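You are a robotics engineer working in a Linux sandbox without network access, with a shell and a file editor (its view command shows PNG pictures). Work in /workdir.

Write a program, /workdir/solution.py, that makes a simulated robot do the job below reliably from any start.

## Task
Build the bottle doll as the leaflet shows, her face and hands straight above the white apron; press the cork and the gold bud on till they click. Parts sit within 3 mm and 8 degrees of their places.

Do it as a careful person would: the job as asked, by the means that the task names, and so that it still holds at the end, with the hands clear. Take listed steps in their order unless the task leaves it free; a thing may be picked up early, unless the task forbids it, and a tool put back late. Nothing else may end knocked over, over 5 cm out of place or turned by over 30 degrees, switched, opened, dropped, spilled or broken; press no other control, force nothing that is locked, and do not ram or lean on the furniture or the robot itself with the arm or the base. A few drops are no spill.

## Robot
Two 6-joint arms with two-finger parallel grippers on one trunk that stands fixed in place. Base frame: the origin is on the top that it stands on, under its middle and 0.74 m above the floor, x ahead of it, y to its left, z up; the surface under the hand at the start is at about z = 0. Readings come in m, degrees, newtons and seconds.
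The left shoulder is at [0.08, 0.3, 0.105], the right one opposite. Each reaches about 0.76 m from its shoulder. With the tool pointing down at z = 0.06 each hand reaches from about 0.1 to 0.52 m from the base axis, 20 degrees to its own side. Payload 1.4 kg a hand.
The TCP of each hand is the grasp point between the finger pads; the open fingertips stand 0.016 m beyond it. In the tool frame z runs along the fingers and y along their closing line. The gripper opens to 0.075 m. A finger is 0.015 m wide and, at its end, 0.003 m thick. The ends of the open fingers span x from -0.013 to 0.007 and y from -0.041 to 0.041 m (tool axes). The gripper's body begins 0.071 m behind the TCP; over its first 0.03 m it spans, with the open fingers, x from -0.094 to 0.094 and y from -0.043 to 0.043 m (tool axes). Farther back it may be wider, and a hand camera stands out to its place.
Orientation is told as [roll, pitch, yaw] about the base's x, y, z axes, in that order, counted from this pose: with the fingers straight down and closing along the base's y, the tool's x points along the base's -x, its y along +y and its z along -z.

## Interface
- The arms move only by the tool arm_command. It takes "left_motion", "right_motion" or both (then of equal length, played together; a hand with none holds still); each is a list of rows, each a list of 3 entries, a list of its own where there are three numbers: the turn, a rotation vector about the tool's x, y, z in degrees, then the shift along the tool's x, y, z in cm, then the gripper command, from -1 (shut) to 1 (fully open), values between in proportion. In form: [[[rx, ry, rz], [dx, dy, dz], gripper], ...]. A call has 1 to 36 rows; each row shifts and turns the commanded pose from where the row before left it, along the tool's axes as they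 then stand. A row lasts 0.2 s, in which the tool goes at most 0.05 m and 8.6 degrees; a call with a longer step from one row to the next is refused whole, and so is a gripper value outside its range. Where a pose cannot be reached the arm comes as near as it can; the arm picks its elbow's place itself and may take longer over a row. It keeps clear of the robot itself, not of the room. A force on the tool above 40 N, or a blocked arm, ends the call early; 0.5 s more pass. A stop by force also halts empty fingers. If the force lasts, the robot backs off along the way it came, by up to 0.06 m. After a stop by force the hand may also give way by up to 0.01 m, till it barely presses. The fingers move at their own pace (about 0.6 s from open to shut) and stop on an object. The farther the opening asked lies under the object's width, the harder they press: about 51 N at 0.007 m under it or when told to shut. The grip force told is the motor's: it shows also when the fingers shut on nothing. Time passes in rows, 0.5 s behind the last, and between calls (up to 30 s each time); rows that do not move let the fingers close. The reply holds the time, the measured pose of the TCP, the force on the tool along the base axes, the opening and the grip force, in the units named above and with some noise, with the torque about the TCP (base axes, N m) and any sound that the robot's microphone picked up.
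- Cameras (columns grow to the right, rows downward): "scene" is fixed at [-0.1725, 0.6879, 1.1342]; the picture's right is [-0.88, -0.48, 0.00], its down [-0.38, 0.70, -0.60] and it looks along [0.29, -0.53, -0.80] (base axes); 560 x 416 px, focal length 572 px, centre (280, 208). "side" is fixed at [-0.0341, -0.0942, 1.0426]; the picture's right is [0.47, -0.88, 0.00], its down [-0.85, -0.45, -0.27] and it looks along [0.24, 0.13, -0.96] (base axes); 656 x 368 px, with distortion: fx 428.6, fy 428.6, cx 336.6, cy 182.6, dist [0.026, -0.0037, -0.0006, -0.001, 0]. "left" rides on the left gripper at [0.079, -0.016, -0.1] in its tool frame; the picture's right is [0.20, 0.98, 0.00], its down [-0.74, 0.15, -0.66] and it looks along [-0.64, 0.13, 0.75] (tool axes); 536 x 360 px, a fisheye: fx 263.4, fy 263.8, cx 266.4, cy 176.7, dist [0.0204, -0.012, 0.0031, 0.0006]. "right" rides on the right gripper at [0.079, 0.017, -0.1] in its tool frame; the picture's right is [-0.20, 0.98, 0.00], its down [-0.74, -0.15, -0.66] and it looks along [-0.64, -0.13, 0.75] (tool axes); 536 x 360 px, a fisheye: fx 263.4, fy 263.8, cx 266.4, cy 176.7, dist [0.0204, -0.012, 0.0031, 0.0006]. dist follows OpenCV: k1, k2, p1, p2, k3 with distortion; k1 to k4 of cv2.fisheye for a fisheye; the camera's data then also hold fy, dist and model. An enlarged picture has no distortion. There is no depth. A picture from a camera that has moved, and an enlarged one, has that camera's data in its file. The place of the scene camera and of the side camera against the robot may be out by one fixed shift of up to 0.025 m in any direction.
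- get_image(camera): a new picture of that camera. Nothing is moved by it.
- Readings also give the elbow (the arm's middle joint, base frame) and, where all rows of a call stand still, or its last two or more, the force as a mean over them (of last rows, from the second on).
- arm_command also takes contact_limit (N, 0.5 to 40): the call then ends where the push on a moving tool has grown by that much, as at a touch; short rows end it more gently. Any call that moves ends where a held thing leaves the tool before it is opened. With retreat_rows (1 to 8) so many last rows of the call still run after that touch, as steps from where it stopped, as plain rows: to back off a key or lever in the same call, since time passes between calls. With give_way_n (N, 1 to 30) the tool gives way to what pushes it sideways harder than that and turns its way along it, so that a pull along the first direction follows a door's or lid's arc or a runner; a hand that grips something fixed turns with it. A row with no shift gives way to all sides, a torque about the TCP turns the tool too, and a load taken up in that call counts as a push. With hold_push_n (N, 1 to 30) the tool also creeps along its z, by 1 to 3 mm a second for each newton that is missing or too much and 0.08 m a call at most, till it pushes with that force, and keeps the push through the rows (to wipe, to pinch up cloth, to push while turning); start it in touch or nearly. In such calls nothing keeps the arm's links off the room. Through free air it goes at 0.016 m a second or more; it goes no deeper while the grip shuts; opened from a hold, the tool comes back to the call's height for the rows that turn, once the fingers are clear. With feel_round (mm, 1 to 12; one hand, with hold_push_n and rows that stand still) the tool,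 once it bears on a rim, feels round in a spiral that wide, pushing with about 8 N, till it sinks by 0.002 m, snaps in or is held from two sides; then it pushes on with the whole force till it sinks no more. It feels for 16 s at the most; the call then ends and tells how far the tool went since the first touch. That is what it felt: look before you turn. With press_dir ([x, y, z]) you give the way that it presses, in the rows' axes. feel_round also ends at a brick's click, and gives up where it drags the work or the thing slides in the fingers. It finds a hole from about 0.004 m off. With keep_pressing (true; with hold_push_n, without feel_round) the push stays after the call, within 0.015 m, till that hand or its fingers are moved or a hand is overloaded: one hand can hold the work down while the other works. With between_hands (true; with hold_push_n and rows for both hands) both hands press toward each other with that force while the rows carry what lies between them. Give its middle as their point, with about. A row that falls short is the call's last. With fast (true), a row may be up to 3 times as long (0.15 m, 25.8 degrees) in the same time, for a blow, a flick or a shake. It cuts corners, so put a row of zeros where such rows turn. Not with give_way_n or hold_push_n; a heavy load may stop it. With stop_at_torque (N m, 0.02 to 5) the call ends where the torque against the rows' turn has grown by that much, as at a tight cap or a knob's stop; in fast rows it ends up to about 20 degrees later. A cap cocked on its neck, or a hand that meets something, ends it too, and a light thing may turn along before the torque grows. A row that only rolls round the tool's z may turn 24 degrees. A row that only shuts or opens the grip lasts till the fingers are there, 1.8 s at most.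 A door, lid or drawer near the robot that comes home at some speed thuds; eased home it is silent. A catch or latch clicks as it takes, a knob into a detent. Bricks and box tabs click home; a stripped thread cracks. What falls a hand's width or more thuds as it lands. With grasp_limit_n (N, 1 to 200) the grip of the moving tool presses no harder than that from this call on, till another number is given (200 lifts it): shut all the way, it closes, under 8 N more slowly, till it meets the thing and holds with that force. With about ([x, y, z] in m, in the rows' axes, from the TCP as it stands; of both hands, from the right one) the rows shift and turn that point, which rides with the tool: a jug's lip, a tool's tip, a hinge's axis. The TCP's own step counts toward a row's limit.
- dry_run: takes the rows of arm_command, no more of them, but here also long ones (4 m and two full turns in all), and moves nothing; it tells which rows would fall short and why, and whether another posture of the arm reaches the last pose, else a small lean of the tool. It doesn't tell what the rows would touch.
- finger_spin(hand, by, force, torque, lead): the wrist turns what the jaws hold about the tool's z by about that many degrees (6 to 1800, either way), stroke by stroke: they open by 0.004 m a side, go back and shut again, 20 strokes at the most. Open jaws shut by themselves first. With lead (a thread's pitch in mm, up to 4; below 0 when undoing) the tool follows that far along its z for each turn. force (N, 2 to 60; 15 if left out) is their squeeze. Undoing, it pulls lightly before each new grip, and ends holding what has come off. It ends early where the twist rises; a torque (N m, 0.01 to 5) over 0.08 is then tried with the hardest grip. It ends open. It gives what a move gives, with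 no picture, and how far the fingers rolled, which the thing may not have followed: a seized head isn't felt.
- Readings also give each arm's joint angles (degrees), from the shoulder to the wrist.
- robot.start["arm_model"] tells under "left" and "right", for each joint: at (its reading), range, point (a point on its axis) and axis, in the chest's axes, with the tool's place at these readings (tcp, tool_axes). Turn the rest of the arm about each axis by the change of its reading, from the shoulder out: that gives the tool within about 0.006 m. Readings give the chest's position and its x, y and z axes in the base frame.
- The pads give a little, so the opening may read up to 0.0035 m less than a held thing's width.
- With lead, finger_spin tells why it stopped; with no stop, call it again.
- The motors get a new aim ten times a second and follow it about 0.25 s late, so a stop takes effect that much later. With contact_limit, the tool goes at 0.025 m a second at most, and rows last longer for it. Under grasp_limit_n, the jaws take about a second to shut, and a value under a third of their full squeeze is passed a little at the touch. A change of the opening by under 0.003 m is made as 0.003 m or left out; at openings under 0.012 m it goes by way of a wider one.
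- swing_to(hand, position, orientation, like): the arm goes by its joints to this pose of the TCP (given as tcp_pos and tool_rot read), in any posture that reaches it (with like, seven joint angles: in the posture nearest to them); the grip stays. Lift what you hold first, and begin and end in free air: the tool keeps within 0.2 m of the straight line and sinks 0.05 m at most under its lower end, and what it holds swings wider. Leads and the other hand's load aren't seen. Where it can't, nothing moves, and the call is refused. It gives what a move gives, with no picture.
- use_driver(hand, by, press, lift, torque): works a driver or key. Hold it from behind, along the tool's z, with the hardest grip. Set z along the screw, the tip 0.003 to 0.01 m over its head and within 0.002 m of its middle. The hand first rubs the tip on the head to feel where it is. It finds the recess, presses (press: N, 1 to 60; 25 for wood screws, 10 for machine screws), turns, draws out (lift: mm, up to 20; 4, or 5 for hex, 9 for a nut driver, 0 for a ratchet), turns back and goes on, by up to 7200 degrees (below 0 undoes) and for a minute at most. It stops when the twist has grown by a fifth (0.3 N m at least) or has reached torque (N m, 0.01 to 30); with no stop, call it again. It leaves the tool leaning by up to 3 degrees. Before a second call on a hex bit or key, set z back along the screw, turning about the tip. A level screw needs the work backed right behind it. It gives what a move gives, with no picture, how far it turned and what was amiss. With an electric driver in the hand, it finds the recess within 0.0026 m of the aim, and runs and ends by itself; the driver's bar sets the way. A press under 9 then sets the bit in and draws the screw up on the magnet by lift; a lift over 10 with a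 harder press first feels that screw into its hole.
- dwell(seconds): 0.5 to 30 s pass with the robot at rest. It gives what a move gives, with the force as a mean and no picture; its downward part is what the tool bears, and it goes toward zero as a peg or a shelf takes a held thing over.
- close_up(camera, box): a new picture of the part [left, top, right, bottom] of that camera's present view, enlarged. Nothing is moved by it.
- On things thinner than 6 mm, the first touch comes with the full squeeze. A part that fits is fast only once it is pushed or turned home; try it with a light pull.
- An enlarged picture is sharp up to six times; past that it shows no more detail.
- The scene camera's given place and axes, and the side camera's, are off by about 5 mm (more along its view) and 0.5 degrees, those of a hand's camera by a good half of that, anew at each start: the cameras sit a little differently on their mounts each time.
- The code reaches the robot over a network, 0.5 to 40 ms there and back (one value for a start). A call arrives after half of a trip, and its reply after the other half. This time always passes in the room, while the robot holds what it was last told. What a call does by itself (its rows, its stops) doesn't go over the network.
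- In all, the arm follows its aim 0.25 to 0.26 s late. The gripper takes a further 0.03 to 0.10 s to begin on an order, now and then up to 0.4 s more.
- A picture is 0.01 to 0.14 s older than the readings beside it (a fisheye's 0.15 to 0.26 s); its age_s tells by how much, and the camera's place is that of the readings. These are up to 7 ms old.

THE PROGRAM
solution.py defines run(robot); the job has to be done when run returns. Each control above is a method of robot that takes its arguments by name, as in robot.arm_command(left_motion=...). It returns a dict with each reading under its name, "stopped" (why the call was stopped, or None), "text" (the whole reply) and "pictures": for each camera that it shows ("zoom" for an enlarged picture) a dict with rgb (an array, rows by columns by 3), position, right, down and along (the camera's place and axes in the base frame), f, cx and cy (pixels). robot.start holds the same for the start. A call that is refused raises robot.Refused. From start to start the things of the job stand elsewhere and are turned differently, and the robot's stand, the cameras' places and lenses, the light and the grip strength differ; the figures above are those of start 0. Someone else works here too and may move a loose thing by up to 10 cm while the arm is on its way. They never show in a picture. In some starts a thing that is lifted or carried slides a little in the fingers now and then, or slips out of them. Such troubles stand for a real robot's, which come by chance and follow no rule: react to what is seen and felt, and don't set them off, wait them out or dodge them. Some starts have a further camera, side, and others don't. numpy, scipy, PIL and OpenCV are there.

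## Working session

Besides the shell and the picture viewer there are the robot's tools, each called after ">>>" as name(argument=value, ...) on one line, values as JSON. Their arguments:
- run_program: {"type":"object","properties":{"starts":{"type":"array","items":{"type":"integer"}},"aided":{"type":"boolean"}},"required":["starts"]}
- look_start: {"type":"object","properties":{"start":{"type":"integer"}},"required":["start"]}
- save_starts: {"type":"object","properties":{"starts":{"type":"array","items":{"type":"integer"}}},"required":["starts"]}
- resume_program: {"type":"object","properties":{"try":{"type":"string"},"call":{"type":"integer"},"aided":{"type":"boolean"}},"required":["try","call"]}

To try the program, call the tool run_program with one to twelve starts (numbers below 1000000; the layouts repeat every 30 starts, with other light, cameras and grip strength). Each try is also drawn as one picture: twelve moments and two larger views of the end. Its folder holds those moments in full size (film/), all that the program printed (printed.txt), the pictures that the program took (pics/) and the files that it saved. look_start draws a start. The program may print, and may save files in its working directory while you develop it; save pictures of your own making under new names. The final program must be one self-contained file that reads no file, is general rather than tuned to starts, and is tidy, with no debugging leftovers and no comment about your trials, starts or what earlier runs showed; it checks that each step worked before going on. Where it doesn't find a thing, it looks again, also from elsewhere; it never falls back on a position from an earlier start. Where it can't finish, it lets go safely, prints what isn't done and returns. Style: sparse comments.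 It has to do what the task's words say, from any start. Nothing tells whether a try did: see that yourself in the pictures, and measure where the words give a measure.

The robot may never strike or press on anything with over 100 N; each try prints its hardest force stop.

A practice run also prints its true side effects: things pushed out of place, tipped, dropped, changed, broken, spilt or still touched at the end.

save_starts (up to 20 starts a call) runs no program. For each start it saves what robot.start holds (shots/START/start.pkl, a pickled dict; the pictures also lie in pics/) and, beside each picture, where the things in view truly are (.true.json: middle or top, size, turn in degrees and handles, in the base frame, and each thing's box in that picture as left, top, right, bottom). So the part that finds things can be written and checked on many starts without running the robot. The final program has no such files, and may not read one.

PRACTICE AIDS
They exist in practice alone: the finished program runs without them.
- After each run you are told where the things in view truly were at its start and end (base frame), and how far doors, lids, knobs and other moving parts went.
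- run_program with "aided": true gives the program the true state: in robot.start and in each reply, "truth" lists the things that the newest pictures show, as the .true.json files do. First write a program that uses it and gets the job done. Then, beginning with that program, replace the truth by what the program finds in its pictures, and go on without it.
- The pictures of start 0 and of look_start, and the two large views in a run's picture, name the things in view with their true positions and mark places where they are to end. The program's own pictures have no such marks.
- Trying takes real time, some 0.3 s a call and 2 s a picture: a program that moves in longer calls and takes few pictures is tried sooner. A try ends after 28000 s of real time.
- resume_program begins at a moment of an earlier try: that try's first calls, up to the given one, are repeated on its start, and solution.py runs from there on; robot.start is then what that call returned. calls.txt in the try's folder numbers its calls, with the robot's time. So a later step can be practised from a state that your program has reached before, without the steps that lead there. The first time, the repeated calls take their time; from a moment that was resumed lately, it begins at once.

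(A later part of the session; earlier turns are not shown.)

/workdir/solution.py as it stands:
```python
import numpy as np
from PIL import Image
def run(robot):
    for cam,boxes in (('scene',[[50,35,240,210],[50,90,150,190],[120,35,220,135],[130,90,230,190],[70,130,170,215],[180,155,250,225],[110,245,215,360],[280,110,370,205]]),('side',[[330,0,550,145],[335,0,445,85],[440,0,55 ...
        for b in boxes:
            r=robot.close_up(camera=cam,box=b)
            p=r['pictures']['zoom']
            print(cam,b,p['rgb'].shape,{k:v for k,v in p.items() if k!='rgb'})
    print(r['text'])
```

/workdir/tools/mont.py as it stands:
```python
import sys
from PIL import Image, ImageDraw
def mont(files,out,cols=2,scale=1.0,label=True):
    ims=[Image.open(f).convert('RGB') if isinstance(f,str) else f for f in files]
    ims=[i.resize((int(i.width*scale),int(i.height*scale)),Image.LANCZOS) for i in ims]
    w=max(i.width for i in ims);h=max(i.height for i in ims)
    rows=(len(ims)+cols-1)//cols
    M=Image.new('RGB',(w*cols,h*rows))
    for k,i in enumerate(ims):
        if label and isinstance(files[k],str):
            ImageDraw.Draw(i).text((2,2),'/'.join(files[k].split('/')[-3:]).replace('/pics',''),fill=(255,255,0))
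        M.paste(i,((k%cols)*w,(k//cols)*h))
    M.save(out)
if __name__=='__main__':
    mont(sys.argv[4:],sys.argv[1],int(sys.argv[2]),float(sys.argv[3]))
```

View /tmp/a.png

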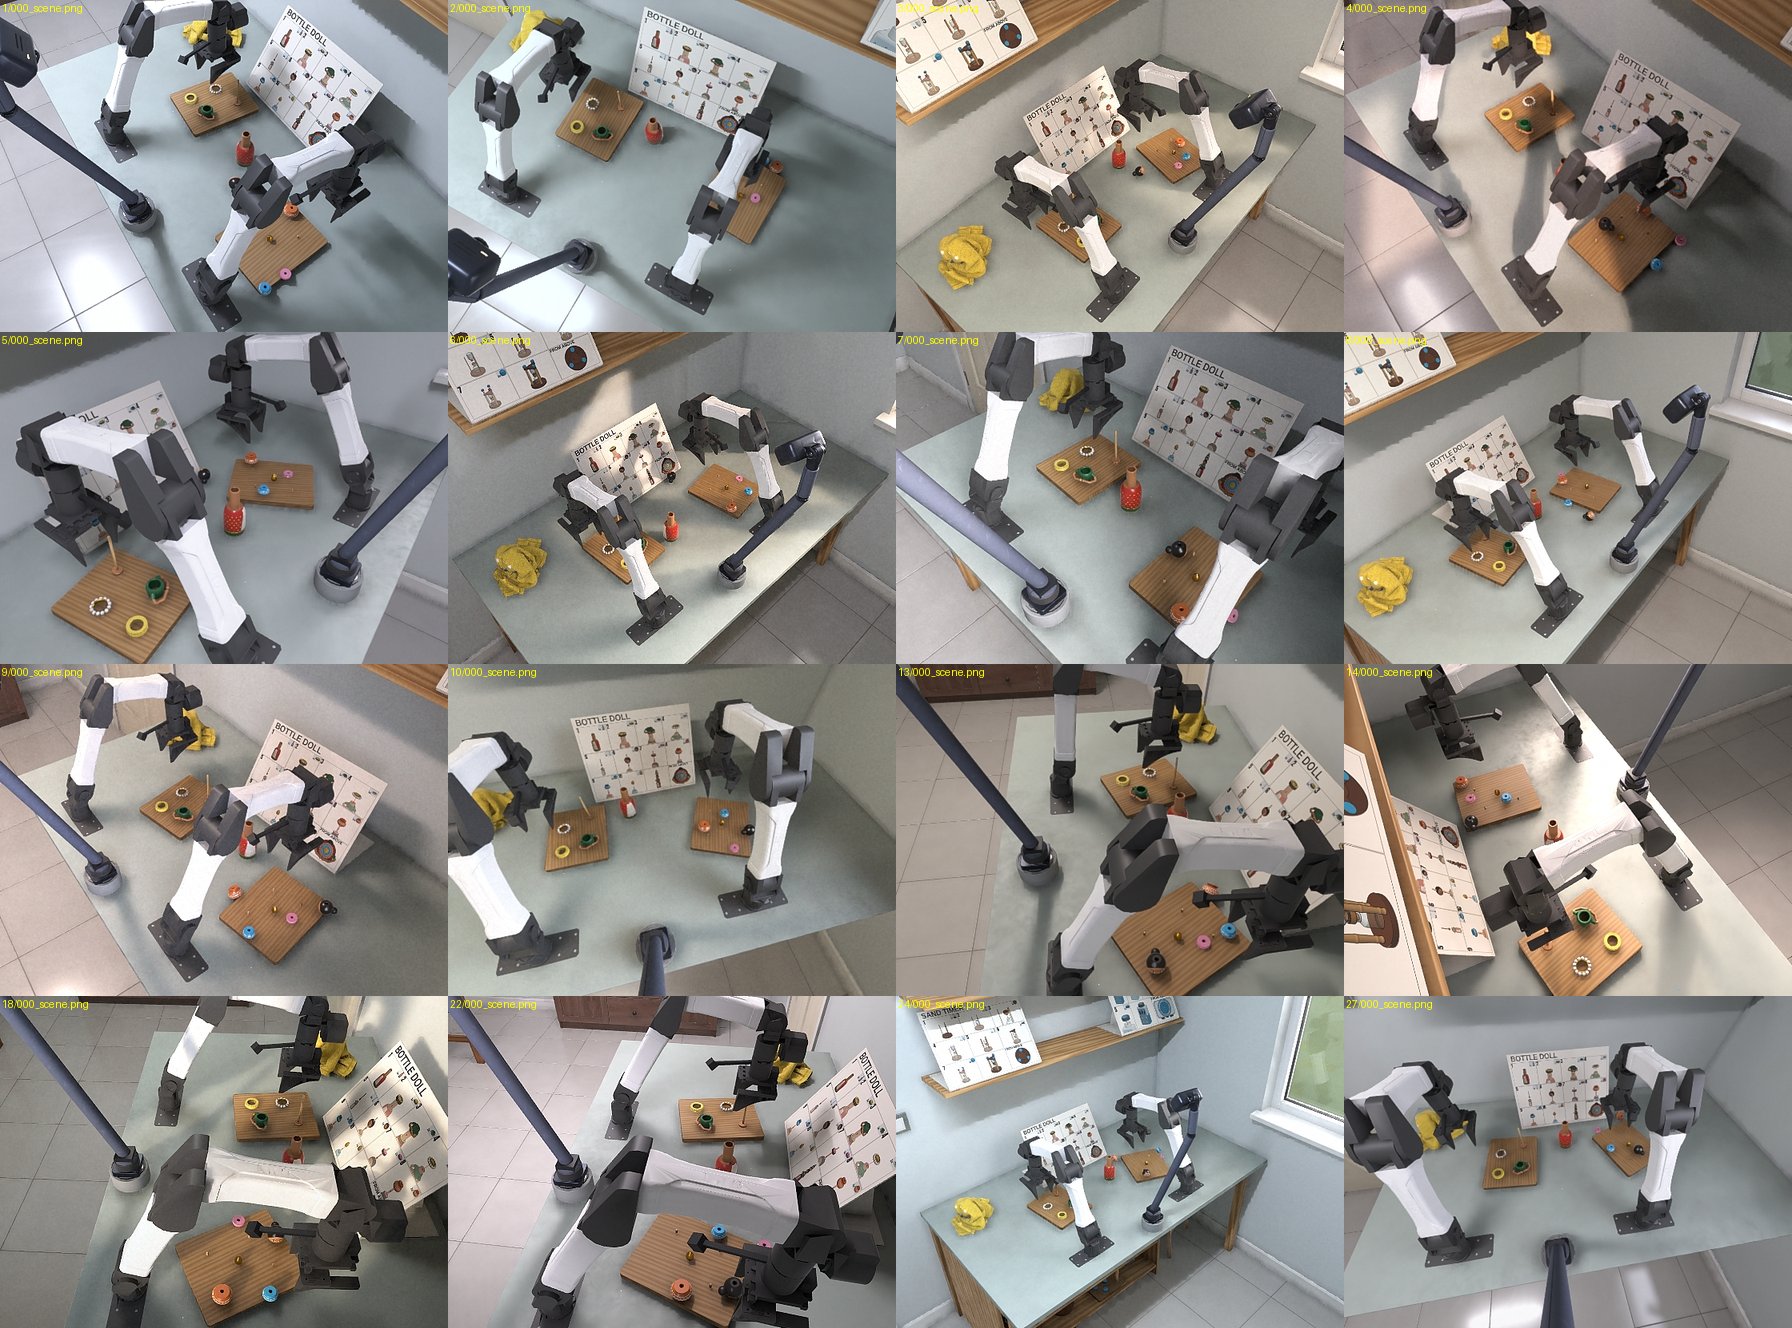

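```bash
cd /workdir; mkdir -p dev; cat > dev/kin0.py <<'E'
import numpy as np
from scipy.spatial.transform import Rotation as Rot
D=np.pi/180
R0=np.diag([-1.,1.,-1.])
def rot(v): return Rot.from_rotvec(np.asarray(v,float)).as_matrix()
def rlog(R): return Rot.from_matrix(R).as_rotvec()
def rpy2R(r): return Rot.from_euler('xyz',r,degrees=True).as_matrix()@R0
def R2rpy(R): return Rot.from_matrix(R@R0).as_euler('xyz',degrees=True)
def T(R=np.eye(3),p=(0,0,0)):
    M=np.eye(4);M[:3,:3]=R;M[:3,3]=p;return M
class Kin:
    def __init__(s,start,side):
        m=start['arm_model'][side];ix=[0,1,3,4,5,6]
        c=np.array(start['chest position'])
        s.at=np.array(m['at'])[ix];s.ax=np.array(m['axis'])[ix];s.ax/=np.linalg.norm(s.ax,axis=1)[:,None]
        s.pt=np.array(m['point'])[ix]+c;s.rng=np.array(m['range'])[ix]
        u,_,vt=np.linalg.svd(np.array(m['tool_axes']).T)
        s.T0=T(u@vt,np.array(m['tcp'])+c)
    def fk(s,q,full=False):
        M=np.eye(4);A=[];P=[]
        for i in range(6):
            A.append(M[:3,:3]@s.ax[i]);P.append(M[:3,:3]@s.pt[i]+M[:3,3])
            R=rot(s.ax[i]*(q[i]-s.at[i])*D)
            M=M@T(R,s.pt[i]-R@s.pt[i])
        M=M@s.T0
        return (M,np.array(A),np.array(P)) if full else M
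    def ik(s,Tg,q0=None):
        q=np.array(s.at if q0 is None else q0,float)
        for it in range(60):
            M,A,P=s.fk(q,True)
            e=np.r_[Tg[:3,3]-M[:3,3],0.2*rlog(Tg[:3,:3]@M[:3,:3].T)]
            if np.abs(e).max()<1e-5: break
            J=np.r_[np.cross(A,M[:3,3]-P).T,0.2*A.T]
            dq=np.linalg.solve(J.T@J+1e-5*np.eye(6),J.T@e)/D
            q=q+dq*min(1,20/np.abs(dq).max())
        return q,np.abs(e).max()<1e-4 and (q>s.rng[:,0]).all() and (q<s.rng[:,1]).all()
def toolR(yaw,tilt,roll=0):
    "tool leaning outward by tilt towards azimuth yaw"
    return rot([0,0,yaw*D])@rot([0,-tilt*D,0])@R0@rot([0,0,roll*D])
E
cat > /tmp/t.py <<'E'
import sys;sys.path.insert(0,'dev')
from kin0 import *
import pickle
np.set_printoptions(precision=4,suppress=True,linewidth=200)
st=pickle.load(open('shots/0/start.pkl','rb'))
for side in('left','right'):
    k=Kin(st,side)
    M,A,P=k.fk([0,0,90,90,90,0],True);print(M,A,P,sep='\n')
k=Kin(st,'right')
for z in (0.02,0.12,0.15,0.18,0.22,0.26,0.30):
    out=[]
    for r in (0.12,0.16,0.2,0.25,0.3,0.35,0.4,0.45,0.5,0.55):
        ok=[t for t in range(-60,121,5) if k.ik(T(toolR(0,t),[0.06+r,-0.3,z]),[0,25,80,77-max(t,0),90,0])[1]]
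        out.append(f'{r}:{min(ok)}..{max(ok)}' if ok else f'{r}:-')
    print(z,' '.join(out))
E
python3 /tmp/t.py
```

```text
[[-1.     -0.     -0.0002  0.281 ]
 [-0.      1.      0.      0.2999]
 [ 0.0002  0.     -1.      0.1888]
 [ 0.      0.      0.      1.    ]]
[[ 0.      0.     -1.    ]
 [-0.0001  1.      0.    ]
 [-0.0001  1.      0.    ]
 [-0.0001  1.      0.    ]
 [ 1.      0.0001 -0.0002]
 [ 0.0002 -0.      1.    ]]
[[0.06   0.2999 0.0642]
 [0.08   0.2998 0.1051]
 [0.08   0.2999 0.3691]
 [0.325  0.2999 0.4291]
 [0.3645 0.2999 0.3551]
 [0.325  0.3    0.3197]]
[[-1.     -0.     -0.      0.281 ]
 [-0.      1.     -0.     -0.3001]
 [ 0.     -0.     -1.      0.1888]
 [ 0.      0.      0.      1.    ]]
[[ 0.      0.      1.    ]
 [-0.0001  1.      0.    ]
 [-0.0001  1.      0.    ]
 [-0.0001  1.      0.    ]
 [-1.     -0.0001 -0.0001]
 [-0.     -0.     -1.    ]]
[[ 0.06   -0.3001  0.0642]
 [ 0.08   -0.3     0.1051]
 [ 0.08   -0.3001  0.3691]
 [ 0.325  -0.3001  0.4291]
 [ 0.3645 -0.3001  0.3551]
 [ 0.325  -0.3001  0.3198]]
0.02 0.12:-60..40 0.16:-55..50 0.2:-45..55 0.25:-35..60 0.3:-25..65 0.35:-20..75 0.4:-10..80 0.45:0..85 0.5:10..90 0.55:20..90
0.12 0.12:-20..55 0.16:-20..60 0.2:-15..70 0.25:-15..80 0.3:-10..85 0.35:-5..95 0.4:5..95 0.45:10..95 0.5:20..100 0.55:30..105
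0.15 0.12:0..60 0.16:-5..65 0.2:-5..75 0.25:-5..90 0.3:0..90 0.35:5..100 0.4:10..100 0.45:15..100 0.5:25..105 0.55:35..105
0.18 0.12:10..65 0.16:5..70 0.2:5..80 0.25:5..95 0.3:5..95 0.35:10..105 0.4:15..105 0.45:20..105 0.5:30..105 0.55:40..110
0.22 0.12:25..75 0.16:20..80 0.2:15..90 0.25:15..105 0.3:15..105 0.35:15..110 0.4:20..110 0.45:25..110 0.5:35..110 0.55:45..115
0.26 0.12:35..80 0.16:30..85 0.2:25..95 0.25:25..115 0.3:25..120 0.35:25..115 0.4:30..115 0.45:35..115 0.5:40..115 0.55:50..120
0.3 0.12:45..90 0.16:40..95 0.2:35..105 0.25:30..120 0.3:30..120 0.35:30..120 0.4:35..120 0.45:40..120 0.5:50..120 0.55:55..120
```

```bash
cd /workdir; cat > dev/log0.py <<'E'
import pickle,time
np.set_printoptions(precision=4,suppress=True,linewidth=200)
class Log:
    def __init__(s,robot):
        s.r=robot;s.start=robot.start;s.Refused=robot.Refused;s.L=[('start',{},robot.start)];s.last=robot.start
    def __getattr__(s,n):
        def f(**k):
            r=getattr(s.r,n)(**k);s.L.append((n,k,r))
            if 'left_tcp_pos' in r: s.last=r
            return r
        return f
    def save(s): pickle.dump(s.L,open('log.pkl','wb'))
def pose(r,side): return T(rpy2R(r[side+'_tool_rot']),r[side+'_tcp_pos'])
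def show(r,side,tag=''):
    print(tag,side[0],'t',r['t'],np.array(r[side+'_tcp_pos'])*1000,r[side+'_tool_rot'],'F',r[side+'_contact_force'],'q',r[side+'_joint angles'],'gap',r[side+'_finger_gap'],r['stopped'] or '')
def rows_to(A,B,g,step=0.03,ang=7):
    w=rlog(A[:3,:3].T@B[:3,:3]);d=B[:3,3]-A[:3,3]
    n=int(max(1,np.ceil(np.linalg.norm(d)/step),np.ceil(np.linalg.norm(w)/D/ang)))
    return [[list(w/n/D),list(100*(A[:3,:3]@rot(w*i/n)).T@d/n),g] for i in range(n)]
E
cat > dev/e1.py <<'E'
def run(robot):
    R=Log(robot)
    try: go(R)
    finally: R.save()
def go(R):
    r=R.start
    r=R.arm_command(left_motion=[[[0,0,0],[0,0,-2],1]]*3,right_motion=[[[0,0,0],[0,0,-2],1]]*3)
    print(r['text']);print(list(r),list(r['pictures']))
    show(r,'left');show(r,'right')
    for i in range(3):
        r=R.arm_command(right_motion=[[[0,0,0],[0,0,0],1]]*2);show(r,'right','still')
    for ax in range(3):
        for sg in (1,-1):
            for i in range(5):
                d=[0,0,0];d[ax]=0.1*sg
                r=R.arm_command(right_motion=[[[0,0,0],d,1]]);show(r,'right',f'{d}')
    r=R.dry_run(right_motion=[[[0,0,0],[0,0,-30],1]]);print(r['text'])
    r=R.swing_to(hand='right',position=[0.33,-0.12,0.22],orientation=list(R2rpy(toolR(40,40))));print(r['text']);print(R2rpy(toolR(40,40)))
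    r=R.swing_to(hand='left',position=[0.33,0.14,0.22],orientation=list(R2rpy(toolR(-40,40))));show(r,'left')
    r=R.dwell(seconds=1);show(r,'left');show(r,'right')
    for c in ('left','right','scene','side'):
        r=R.get_image(camera=c)
    print(r['text'],list(r))
    r=R.close_up(camera='right',box=[200,80,330,170]);print(r['text'],{k:v for k,v in r['pictures']['zoom'].items() if k!='rgb'})
    r=R.close_up(camera='right',box=[30,80,160,170]);print(r['text'],{k:v for k,v in r['pictures']['zoom'].items() if k!='rgb'})
    r=R.close_up(camera='scene',box=[130,70,330,270])
E
cat dev/kin0.py dev/log0.py dev/e1.py > solution.py
```

```text
(no output)
```

>>> run_program(starts=[10], aided=true)

```text
start 10: the program ran to its end; ended at 29 s after 45 calls; force stops 0; side effects: none; picture: runs/004_start10/film.png
truly, at the start (base frame, m): dress bottle middle [0.471, 0.019, 0.065], turned -69.0 degrees; yarn sash middle [0.34, 0.253, 0.023], turned 91.0 degrees; bodice middle [0.357, 0.166, 0.032], turned -64.0 degrees; pearl necklace middle [0.435, 0.254, 0.023], turned 91.0 degrees; doll head middle [0.274, -0.37, 0.036], turned 9.0 degrees; yarn pad middle [0.226, -0.305, 0.022], turned 44.0 degrees; large water pot middle [0.328, -0.231, 0.032], turned 179.0 degrees; small water pot middle [0.369, -0.323, 0.029], turned -128.0 degrees; long-stemmed cork middle [0.471, 0.164, 0.066], turned 91.0 degrees; gold bud middle [0.331, -0.3, 0.029], turned 67.0 degrees; bead board middle [0.335, -0.302, 0.014], turned -113.0 degrees; bodice board middle [0.405, 0.209, 0.009], turned -89.0 degrees; yellow t-shirt middle [0.583, 0.519, 0.032], its own corners (two of the hem, then the upper outer ends) [[0.504, 0.515, 0.001], [0.576, 0.523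, 0.001], [0.632, 0.421, 0.001], [0.528, 0.596, 0.001]], the middle of its top edge [0.667, 0.496, 0.005], 21% lying open; doll leaflet middle [0.659, -0.061, 0.133], turned -88.0 degrees
truly, at the end (base frame, m): dress bottle middle [0.471, 0.019, 0.065], turned -69.0 degrees; yarn sash middle [0.34, 0.253, 0.023], turned 91.0 degrees; bodice middle [0.357, 0.166, 0.032], turned -64.0 degrees; pearl necklace middle [0.435, 0.254, 0.023], turned 91.0 degrees; doll head middle [0.274, -0.37, 0.036], turned 9.0 degrees; yarn pad middle [0.226, -0.305, 0.022], turned 44.0 degrees; large water pot middle [0.328, -0.231, 0.032], turned 179.0 degrees; small water pot middle [0.369, -0.323, 0.029], turned -128.0 degrees; long-stemmed cork middle [0.471, 0.164, 0.066], turned 91.0 degrees; gold bud middle [0.331, -0.3, 0.029], turned 67.0 degrees; bodice board middle [0.405, 0.209, 0.009], turned -89.0 degrees; bead board middle [0.335, -0.302, 0.014], turned -113.0 degrees; doll leaflet middle [0.659, -0.061, 0.133], turned -88.0 degrees
, 68.0, 86.9, 89.8, 0.6] gap 0.075 
[0, 0, -0.1] r t 23.0 [ 397.1 -295.9  139.7] [0.2, 2.0, -0.1] F [-2.6, -0.3, -1.0] q [0.5, 27.1, 0.0, 67.9, 87.0, 89.8, 0.6] gap 0.075 
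[0, 0, -0.1] r t 23.7 [ 398.  -295.9  141.9] [0.2, 1.8, -0.1] F [-0.8, -0.7, -1.7] q [0.5, 27.2, 0.0, 67.3, 87.3, 89.8, 0.6] gap 0.075 
[0, 0, -0.1] r t 24.4 [ 397.7 -295.8  142.8] [0.2, 1.8, -0.1] F [-1.4, 0.3, 0.1] q [0.5, 27.2, 0.0, 67.1, 87.5, 89.8, 0.6] gap 0.075 
[0, 0, -0.1] r t 25.2 [ 397.7 -295.8  142.8] [0.2, 1.8, -0.1] F [-2.1, 0.4, -1.0] q [0.5, 27.2, 0.0, 67.1, 87.5, 89.8, 0.6] gap 0.075 
right hand would fall short: row 1 (row 1: joint 4 at its end (1 is at the shoulder); short by 0.3 m and 0.0 degrees; no clear posture reaches the last pose from here)
t: 26.3
left_tcp_pos: [0.4081, 0.2971, 0.1392]
left_tool_rot: [-0.3, -1.4, 0.1]
left_contact_force: [-1.3, -0.3, -1.2]
left_ft_torque: [-0.03, -0.22, 0.04]
left_finger_gap: 0.075
left_gripper_force: 0.1
left_joint angles: [0.3, 26.4, 0.0, 68.5, 83.8, 89.7, 0.4]
left_elbow: [0.197, 0.299, 0.3418]
right_tcp_pos: [0.3314, -0.1202, 0.2219]
right_tool_rot: [0.4, -40.4, 39.6]
right_contact_force: [0.5, 1.0, 2.2]
right_ft_torque: [-0.02, 0.04, -0.08]
right_finger_gap: 0.075
right_gripper_force: 0.0
right_joint angles: [31.5, -12.6, 0.0, 100.0, 52.5, 84.4, -6.2]
right_elbow: [0.0281, -0.3199, 0.3631]
chest position: [-0.0001, 0.0001, 0.1048]
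chest axes: [[1.0, 0.0, 0.0], [0.0, 1.0, 0.0], [0.0, 0.0, 1.0]]
head pan, tilt: [-13.1, 55.1]
[ -0. -40.  40.]
 l t 27.5 [332.6 140.5 227.3] [0.2, -40.9, -39.5] F [0.9, 0.6, 3.0] q [27.6, -14.6, 0.0, 100.4, 53.8, 82.5, -9.1] gap 0.075 
 l t 29.0 [332.1 140.7 225.2] [0.1, -40.6, -39.4] F [1.2, -0.2, 2.1] q [27.6, -14.6, 0.0, 100.8, 53.8, 82.5, -9.0] gap 0.075 
 r t 29.0 [ 330.9 -119.8  221.5] [0.1, -40.3, 39.8] F [0.1, -0.1, 1.4] q [31.8, -12.6, 0.0, 100.1, 52.6, 84.7, -6.1] gap 0.075 
taken ['stopped', 'text', 'taken', 'truth', 'pictures']
3.87 times; it has an f, cx and cy of its own {'position': array([ 0.2251, -0.1883,  0.2465]), 'right': array([-0.5082,  0.851 ,  0.1321]), 'down': array([ 0.2053, -0.0292,  0.9783]), 'along': array([ 0.8364,  0.5243, -0.16  ]), 'f': 1018.3, 'cx': 273.8, 'cy': 480.0, 'age_s': 0.159}
2.28 times; it has an f, cx and cy of its own {'position': array([ 0.2251, -0.1883,  0.2465]), 'right': array([-0.5082,  0.851 ,  0.1321]), 'down': array([ 0.2053, -0.0292,  0.9783]), 'along': array([ 0.8364,  0.5243, -0.16  ]), 'f': 600.6, 'cx': 791.7, 'cy': 437.6, 'age_s': 0.189}
```

```bash
cd /workdir; d=$(ls -d runs/* | tail -1); ls $d; ls $d/pics | wc -l; cat $d/printed.txt
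```

```text
calls.txt
film
film.png
log.pkl
pics
printed.txt
solution.py
22
t: 1.0
left_tcp_pos: [0.4071, 0.2972, 0.1388]
left_tool_rot: [-0.3, -1.1, 0.1]
left_contact_force: [-7.7, -0.4, -3.8]
left_ft_torque: [-0.02, -0.23, 0.05]
left_finger_gap: 0.075
left_gripper_force: 0.1
left_joint angles: [0.3, 26.3, 0.0, 68.7, 83.9, 89.7, 0.4]
left_elbow: [0.197, 0.299, 0.3418]
right_tcp_pos: [0.3979, -0.2973, 0.1425]
right_tool_rot: [0.2, 1.8, -0.1]
right_contact_force: [-5.7, -0.4, -2.5]
right_ft_torque: [0.02, -0.05, -0.01]
right_finger_gap: 0.075
right_gripper_force: 0.2
right_joint angles: [0.3, 27.2, 0.0, 67.1, 87.5, 89.8, 0.4]
right_elbow: [0.2011, -0.2991, 0.3399]
right hand out of reach, approached as far as the arm can: row 2 (row 2: joint 4 at its end (1 is at the shoulder); short by 0.015 m and 0.0 degrees)
left joints allow a turn about the tool's z of: [120.0, -120.0]
right joints allow a turn about the tool's z of: [120.0, -120.0]
chest position: [-0.0001, 0.0001, 0.1048]
chest axes: [[1.0, 0.0, 0.0], [0.0, 1.0, 0.0], [0.0, 0.0, 1.0]]
head pan, tilt: [-13.1, 55.1]
['stopped', 'text', 't', 'left_tcp_pos', 'left_tool_rot', 'left_contact_force', 'left_ft_torque', 'left_finger_gap', 'left_gripper_force', 'left_joint angles', 'left_elbow', 'right_tcp_pos', 'right_tool_rot', 'right_contact_force', 'right_ft_torque', 'right_finger_gap', 'right_gripper_force', 'right_joint angles', 'right_elbow', 'right hand out of reach, approached as far as the arm can', "left joints allow a turn about the tool's z of", "right joints allow a turn about the tool's z of", 'chest position', 'chest axes', 'head pan, tilt', 'truth', 'pictures'] []
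 l t 1.0 [407.1 297.2 138.8] [-0.3, -1.1, 0.1] F [-7.7, -0.4, -3.8] q [0.3, 26.3, 0.0, 68.7, 83.9, 89.7, 0.4] gap 0.075 
 r t 1.0 [ 397.9 -297.3  142.5] [0.2, 1.8, -0.1] F [-5.7, -0.4, -2.5] q [0.3, 27.2, 0.0, 67.1, 87.5, 89.8, 0.4] gap 0.075 
still r t 1.9 [ 398.  -297.   142.6] [0.2, 1.8, 0.0] F [-1.3, 0.5, -1.4] q [0.4, 27.2, 0.0, 67.1, 87.5, 89.8, 0.4] gap 0.075 
still r t 2.8 [ 398.  -297.   142.6] [0.2, 1.8, 0.0] F [-0.9, -0.3, -1.3] q [0.4, 27.2, 0.0, 67.1, 87.5, 89.8, 0.4] gap 0.075 
still r t 3.8 [ 398.  -297.1  142.6] [0.2, 1.7, 0.0] F [-1.3, 0.2, -1.3] q [0.4, 27.2, 0.0, 67.1, 87.5, 89.8, 0.4] gap 0.075 
[0.1, 0, 0] r t 4.5 [ 397.5 -297.7  143. ] [0.2, 1.8, -0.1] F [4.7, 0.1, 2.2] q [0.3, 27.1, 0.0, 67.1, 87.5, 89.8, 0.4] gap 0.075 
[0.1, 0, 0] r t 5.2 [ 396.5 -296.8  142.6] [0.2, 2.0, 0.0] F [2.9, 0.2, 2.1] q [0.4, 27.1, 0.0, 67.3, 87.6, 89.8, 0.4] gap 0.075 
[0.1, 0, 0] r t 5.9 [ 396.6 -296.8  142.4] [0.2, 2.0, 0.0] F [2.4, 0.4, 0.1] q [0.4, 27.1, 0.0, 67.3, 87.6, 89.8, 0.4] gap 0.075 
[0.1, 0, 0] r t 6.6 [ 394.9 -297.2  141.9] [0.2, 2.2, -0.1] F [2.5, 0.5, 1.0] q [0.3, 26.8, 0.0, 67.9, 87.5, 89.8, 0.4] gap 0.075 
[0.1, 0, 0] r t 7.3 [ 392.8 -296.9  143. ] [0.2, 2.2, 0.0] F [2.2, -0.3, 0.7] q [0.4, 26.3, 0.0, 68.4, 87.5, 89.8, 0.4] gap 0.075 
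[-0.1, 0, 0] r t 8.0 [ 392.8 -296.7  143. ] [0.2, 2.3, 0.0] F [-0.4, 0.2, -0.5] q [0.4, 26.4, 0.0, 68.4, 87.6, 89.8, 0.4] gap 0.075 
[-0.1, 0, 0] r t 8.8 [ 394.1 -296.8  143.9] [0.2, 2.0, 0.0] F [-1.2, 0.4, -0.8] q [0.4, 26.4, 0.0, 68.0, 87.6, 89.8, 0.4] gap 0.075 
[-0.1, 0, 0] r t 9.5 [ 395.  -297.2  144.7] [0.2, 1.8, -0.1] F [-3.5, -0.2, -2.6] q [0.3, 26.6, 0.0, 67.5, 87.7, 89.8, 0.4] gap 0.075 
[-0.1, 0, 0] r t 10.2 [ 396.  -296.8  144.2] [0.2, 1.8, 0.0] F [-1.3, -0.2, -0.8] q [0.4, 26.7, 0.0, 67.4, 87.7, 89.8, 0.4] gap 0.075 
[-0.1, 0, 0] r t 10.9 [ 396.7 -297.   144. ] [0.2, 1.8, 0.0] F [-2.8, -0.3, -1.2] q [0.4, 26.9, 0.0, 67.2, 87.6, 89.8, 0.4] gap 0.075 
[0, 0.1, 0] r t 11.6 [ 397.5 -296.3  143.6] [0.2, 1.8, 0.1] F [-1.3, -0.2, -0.2] q [0.5, 27.1, 0.0, 67.0, 87.7, 89.8, 0.4] gap 0.075 
[0, 0.1, 0] r t 12.3 [ 397.2 -295.6  143.7] [0.2, 1.8, 0.1] F [-2.5, -0.5, -1.3] q [0.6, 27.1, 0.0, 67.0, 87.7, 89.8, 0.5] gap 0.075 
[0, 0.1, 0] r t 13.0 [ 397.2 -295.4  143.7] [0.2, 1.8, 0.1] F [-2.5, -0.8, -0.3] q [0.6, 27.1, 0.0, 67.0, 87.7, 89.8, 0.5] gap 0.075 
[0, 0.1, 0] r t 13.7 [ 397.4 -294.6  143.9] [0.2, 1.8, 0.1] F [-1.5, -0.6, -0.8] q [0.7, 27.1, 0.0, 66.9, 87.8, 89.8, 0.6] gap 0.075 
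[0, 0.1, 0] r t 14.4 [ 397.7 -293.6  144.3] [0.2, 1.8, 0.1] F [-3.7, 0.1, -2.2] q [0.8, 27.2, 0.0, 66.7, 87.9, 89.8, 0.7] gap 0.075 
[0, -0.1, 0] r t 15.2 [ 397.3 -294.5  144.1] [0.2, 1.7, 0.1] F [-0.3, -0.4, 0.5] q [0.7, 27.1, 0.0, 66.8, 87.8, 89.8, 0.7] gap 0.075 
[0, -0.1, 0] r t 15.9 [ 397.3 -294.2  144.1] [0.2, 1.7, 0.1] F [0.1, -0.6, 0.8] q [0.8, 27.1, 0.0, 66.8, 87.8, 89.8, 0.7] gap 0.075 
[0, -0.1, 0] r t 16.6 [ 397.4 -295.   144.1] [0.2, 1.7, 0.0] F [-1.0, -0.8, -0.3] q [0.6, 27.1, 0.0, 66.8, 87.8, 89.8, 0.7] gap 0.075 
[0, -0.1, 0] r t 17.3 [ 397.8 -295.9  144.2] [0.2, 1.7, -0.1] F [-0.5, -0.2, 1.6] q [0.5, 27.1, 0.0, 66.8, 87.8, 89.8, 0.6] gap 0.075 
[0, -0.1, 0] r t 18.0 [ 397.8 -295.8  144.2] [0.2, 1.7, -0.1] F [-0.5, 0.2, -0.2] q [0.5, 27.1, 0.0, 66.8, 87.8, 89.8, 0.6] gap 0.075 
[0, 0, 0.1] r t 18.7 [ 397.8 -295.8  144.2] [0.2, 1.7, -0.1] F [-0.2, -0.2, 0.9] q [0.5, 27.1, 0.0, 66.8, 87.8, 89.8, 0.6] gap 0.075 
[0, 0, 0.1] r t 19.4 [ 397.5 -295.8  143.5] [0.2, 1.8, -0.1] F [0.7, 0.6, 0.3] q [0.5, 27.1, 0.0, 67.0, 87.7, 89.8, 0.6] gap 0.075 
[0, 0, 0.1] r t 20.2 [ 397.  -295.9  142.7] [0.2, 1.9, -0.1] F [1.0, 0.0, 0.2] q [0.5, 27.1, 0.0, 67.2, 87.6, 89.8, 0.6] gap 0.075 
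[0, 0, 0.1] r t 20.9 [ 396.9 -296.1  140.9] [0.2, 2.1, -0.1] F [-1.3, -0.7, -0.4] q [0.5, 27.1, 0.0, 67.6, 87.3, 89.8, 0.6] gap 0.075 
[0, 0, 0.1] r t 21.6 [ 397.2 -295.5  139.5] [0.2, 2.0, -0.1] F [4.1, -0.8, 2.9] q [0.6, 27.1, 0.0, 68.1, 86.8, 89.8, 0.6] gap 0.075 
[0, 0, -0.1] r t 22.3 [ 397.  -295.7  139.4] [0.2, 2.0, -0.1] F [-0.3, 0.6, 0.9] q [0.5, 27.1, 0.0, 68.0, 86.9, 89.8, 0.6] gap 0.075 
[0, 0, -0.1] r t 23.0 [ 397.1 -295.9  139.7] [0.2, 2.0, -0.1] F [-2.6, -0.3, -1.0] q [0.5, 27.1, 0.0, 67.9, 87.0, 89.8, 0.6] gap 0.075 
[0, 0, -0.1] r t 23.7 [ 398.  -295.9  141.9] [0.2, 1.8, -0.1] F [-0.8, -0.7, -1.7] q [0.5, 27.2, 0.0, 67.3, 87.3, 89.8, 0.6] gap 0.075 
[0, 0, -0.1] r t 24.4 [ 397.7 -295.8  142.8] [0.2, 1.8, -0.1] F [-1.4, 0.3, 0.1] q [0.5, 27.2, 0.0, 67.1, 87.5, 89.8, 0.6] gap 0.075 
[0, 0, -0.1] r t 25.2 [ 397.7 -295.8  142.8] [0.2, 1.8, -0.1] F [-2.1, 0.4, -1.0] q [0.5, 27.2, 0.0, 67.1, 87.5, 89.8, 0.6] gap 0.075 
right hand would fall short: row 1 (row 1: joint 4 at its end (1 is at the shoulder); short by 0.3 m and 0.0 degrees; no clear posture reaches the last pose from here)
t: 26.3
left_tcp_pos: [0.4081, 0.2971, 0.1392]
left_tool_rot: [-0.3, -1.4, 0.1]
left_contact_force: [-1.3, -0.3, -1.2]
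left_ft_torque: [-0.03, -0.22, 0.04]
left_finger_gap: 0.075
left_gripper_force: 0.1
left_joint angles: [0.3, 26.4, 0.0, 68.5, 83.8, 89.7, 0.4]
left_elbow: [0.197, 0.299, 0.3418]
right_tcp_pos: [0.3314, -0.1202, 0.2219]
right_tool_rot: [0.4, -40.4, 39.6]
right_contact_force: [0.5, 1.0, 2.2]
right_ft_torque: [-0.02, 0.04, -0.08]
right_finger_gap: 0.075
right_gripper_force: 0.0
right_joint angles: [31.5, -12.6, 0.0, 100.0, 52.5, 84.4, -6.2]
right_elbow: [0.0281, -0.3199, 0.3631]
chest position: [-0.0001, 0.0001, 0.1048]
chest axes: [[1.0, 0.0, 0.0], [0.0, 1.0, 0.0], [0.0, 0.0, 1.0]]
head pan, tilt: [-13.1, 55.1]
[ -0. -40.  40.]
 l t 27.5 [332.6 140.5 227.3] [0.2, -40.9, -39.5] F [0.9, 0.6, 3.0] q [27.6, -14.6, 0.0, 100.4, 53.8, 82.5, -9.1] gap 0.075 
 l t 29.0 [332.1 140.7 225.2] [0.1, -40.6, -39.4] F [1.2, -0.2, 2.1] q [27.6, -14.6, 0.0, 100.8, 53.8, 82.5, -9.0] gap 0.075 
 r t 29.0 [ 330.9 -119.8  221.5] [0.1, -40.3, 39.8] F [0.1, -0.1, 1.4] q [31.8, -12.6, 0.0, 100.1, 52.6, 84.7, -6.1] gap 0.075 
taken ['stopped', 'text', 'taken', 'truth', 'pictures']
3.87 times; it has an f, cx and cy of its own {'position': array([ 0.2251, -0.1883,  0.2465]), 'right': array([-0.5082,  0.851 ,  0.1321]), 'down': array([ 0.2053, -0.0292,  0.9783]), 'along': array([ 0.8364,  0.5243, -0.16  ]), 'f': 1018.3, 'cx': 273.8, 'cy': 480.0, 'age_s': 0.159}
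2.28 times; it has an f, cx and cy of its own {'position': array([ 0.2251, -0.1883,  0.2465]), 'right': array([-0.5082,  0.851 ,  0.1321]), 'down': array([ 0.2053, -0.0292,  0.9783]), 'along': array([ 0.8364,  0.5243, -0.16  ]), 'f': 600.6, 'cx': 791.7, 'cy': 437.6, 'age_s': 0.189}
```

```bash
cd /workdir; P=runs/004_start10/pics; python3 tools/mont.py /tmp/a.png 3 1.0 $(ls $P/*.png | tail -7)
```

```text
(no output)
```

View /tmp/a.png

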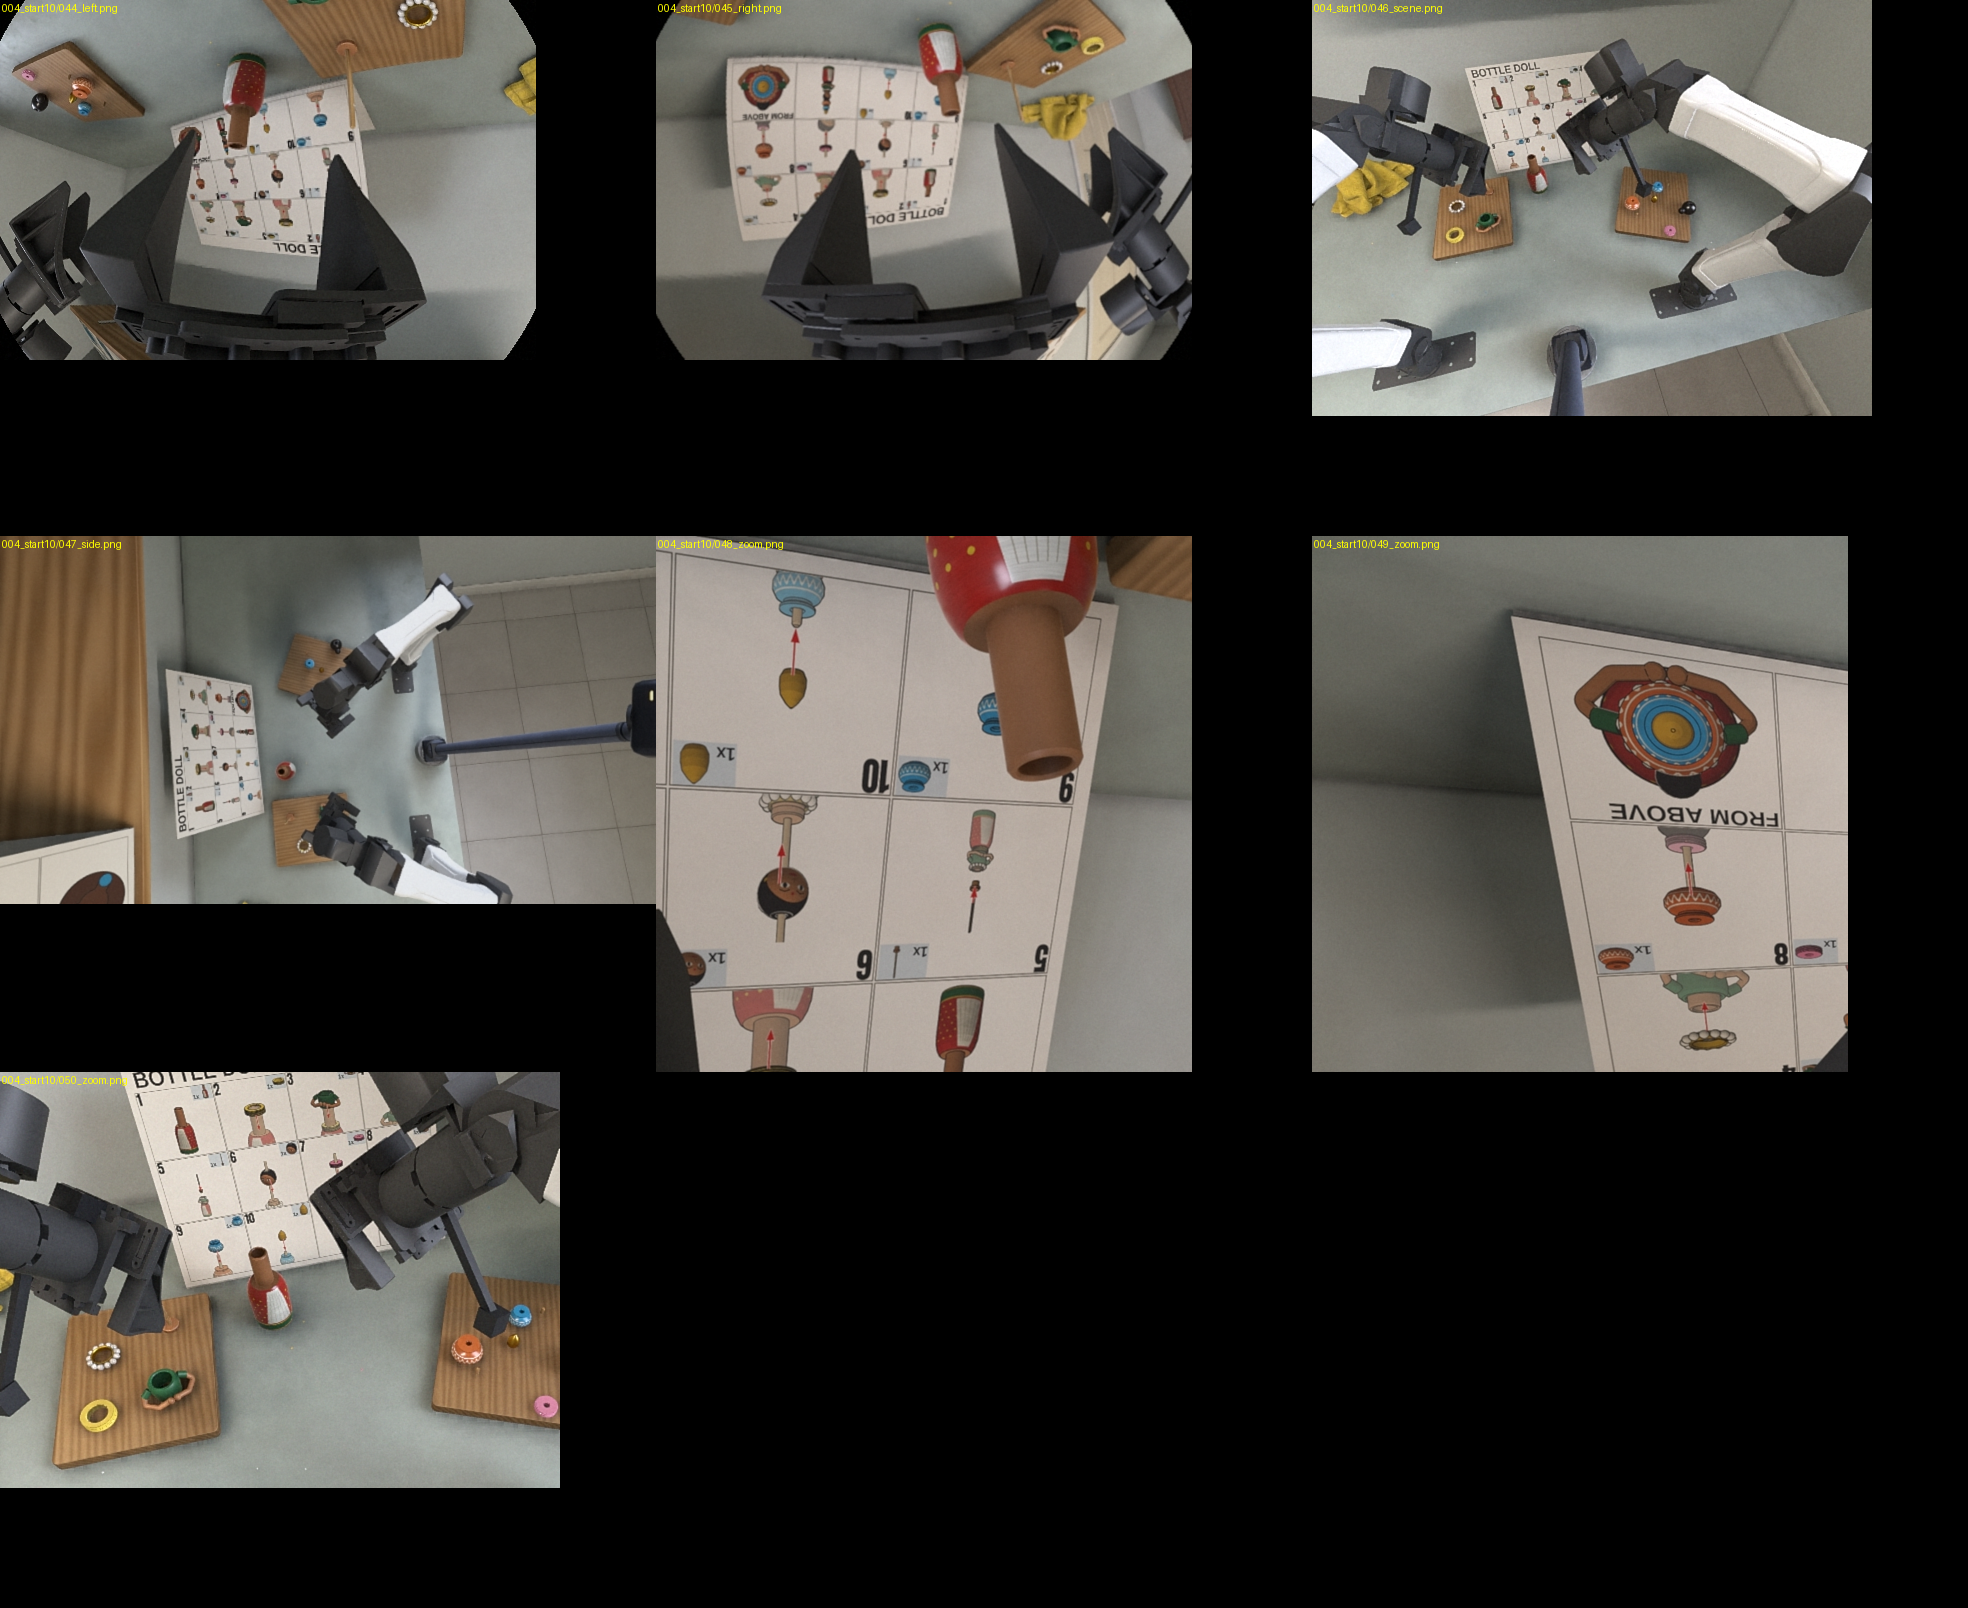

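```bash
cd /workdir; cat >> dev/log0.py <<'E'
class Arm0:
    def __init__(s,R,side):
        s.R=R;s.side=side;s.k=Kin(R.start,side);s.C=pose(R.start,side);s.g=1
    def q(s): return np.array(s.R.last[s.side+'_joint angles'])[[0,1,3,4,5,6]]
    def send(s,rows,**k):
        for i in range(0,len(rows),36):
            r=s.R.arm_command(**{s.side+'_motion':[[[float(x) for x in a],[float(x) for x in b],float(c)] for a,b,c in rows[i:i+36]]},**k)
            if r['stopped'] or any('out of reach' in x for x in r): print('!!',r['stopped'],[(x,r[x]) for x in r if 'out of reach' in x])
        return r
    def line(s,B,still=2,step=0.02,**k):
        r=s.send(rows_to(s.C,B,s.g,step,5)+[[[0,0,0],[0,0,0],s.g]]*still,**k);s.C=B.copy()
        if r['stopped']: s.C=pose(r,s.side)
        return r
    def goto(s,B,still=2):
        q0=s.k.ik(s.C,s.q())[0];q1,ok=s.k.ik(B,q0)
        assert ok,q1
        n=int(np.ceil(np.abs(q1-q0).max()/3))+1;rows=[];A=s.C
        for i in range(1,n+1):
            M=s.k.fk(q0+(q1-q0)*i/n);rows+=rows_to(A,M,s.g);A=M
        r=s.send(rows+[[[0,0,0],[0,0,0],s.g]]*still);s.C=A
        return r
    def err(s):
        M=pose(s.R.last,s.side)
        return np.r_[(M[:3,3]-s.C[:3,3])*1000,rlog(M[:3,:3]@s.C[:3,:3].T)/D].round(1)
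E
cat > dev/e2.py <<'E'
def run(robot):
    R=Log(robot)
    try: go(R)
    finally: R.save()
def go(R):
    rng=np.random.default_rng(1)
    arms={s:Arm0(R,s) for s in('left','right')}
    for s,a in arms.items():
        sg=1 if s=='left' else -1
        a.line(T(toolR(0,10),[0.38,0.3*sg,0.17]))
        a.goto(T(toolR(0,30),[0.33,0.33*sg,0.25]))
    for s,a in arms.items():
        sg=1 if s=='left' else -1
        n=0
        while n<36:
            p=np.array([rng.uniform(0.2,0.42),sg*rng.uniform(-0.05,0.4),rng.uniform(0.17 if s=='right' else 0.2,0.3)])
            B=T(toolR(-sg*rng.uniform(-30,100),rng.uniform(0,45),rng.uniform(-70,70)),p)
            q,ok=a.k.ik(B,a.q())
            if not ok or (q<a.k.rng[:,0]+3).any() or (q>a.k.rng[:,1]-3).any(): continue
            al=B[:3,:3]@[-0.64,0,0.75];c=p+B[:3,:3]@[0.079,0,-0.1]
            v=np.array([0.38,0,0])-c;v/=np.linalg.norm(v)
            if v@al<0.55: continue
            a.goto(B);e=a.err();R.dwell(seconds=0.5)
            print(s[0],e,a.err());R.get_image(camera=s);n+=1
        a.goto(T(toolR(0,30),[0.33,0.4*sg,0.25]))
E
cat dev/kin0.py dev/log0.py dev/e2.py > solution.py
```

```text
(no output)
```

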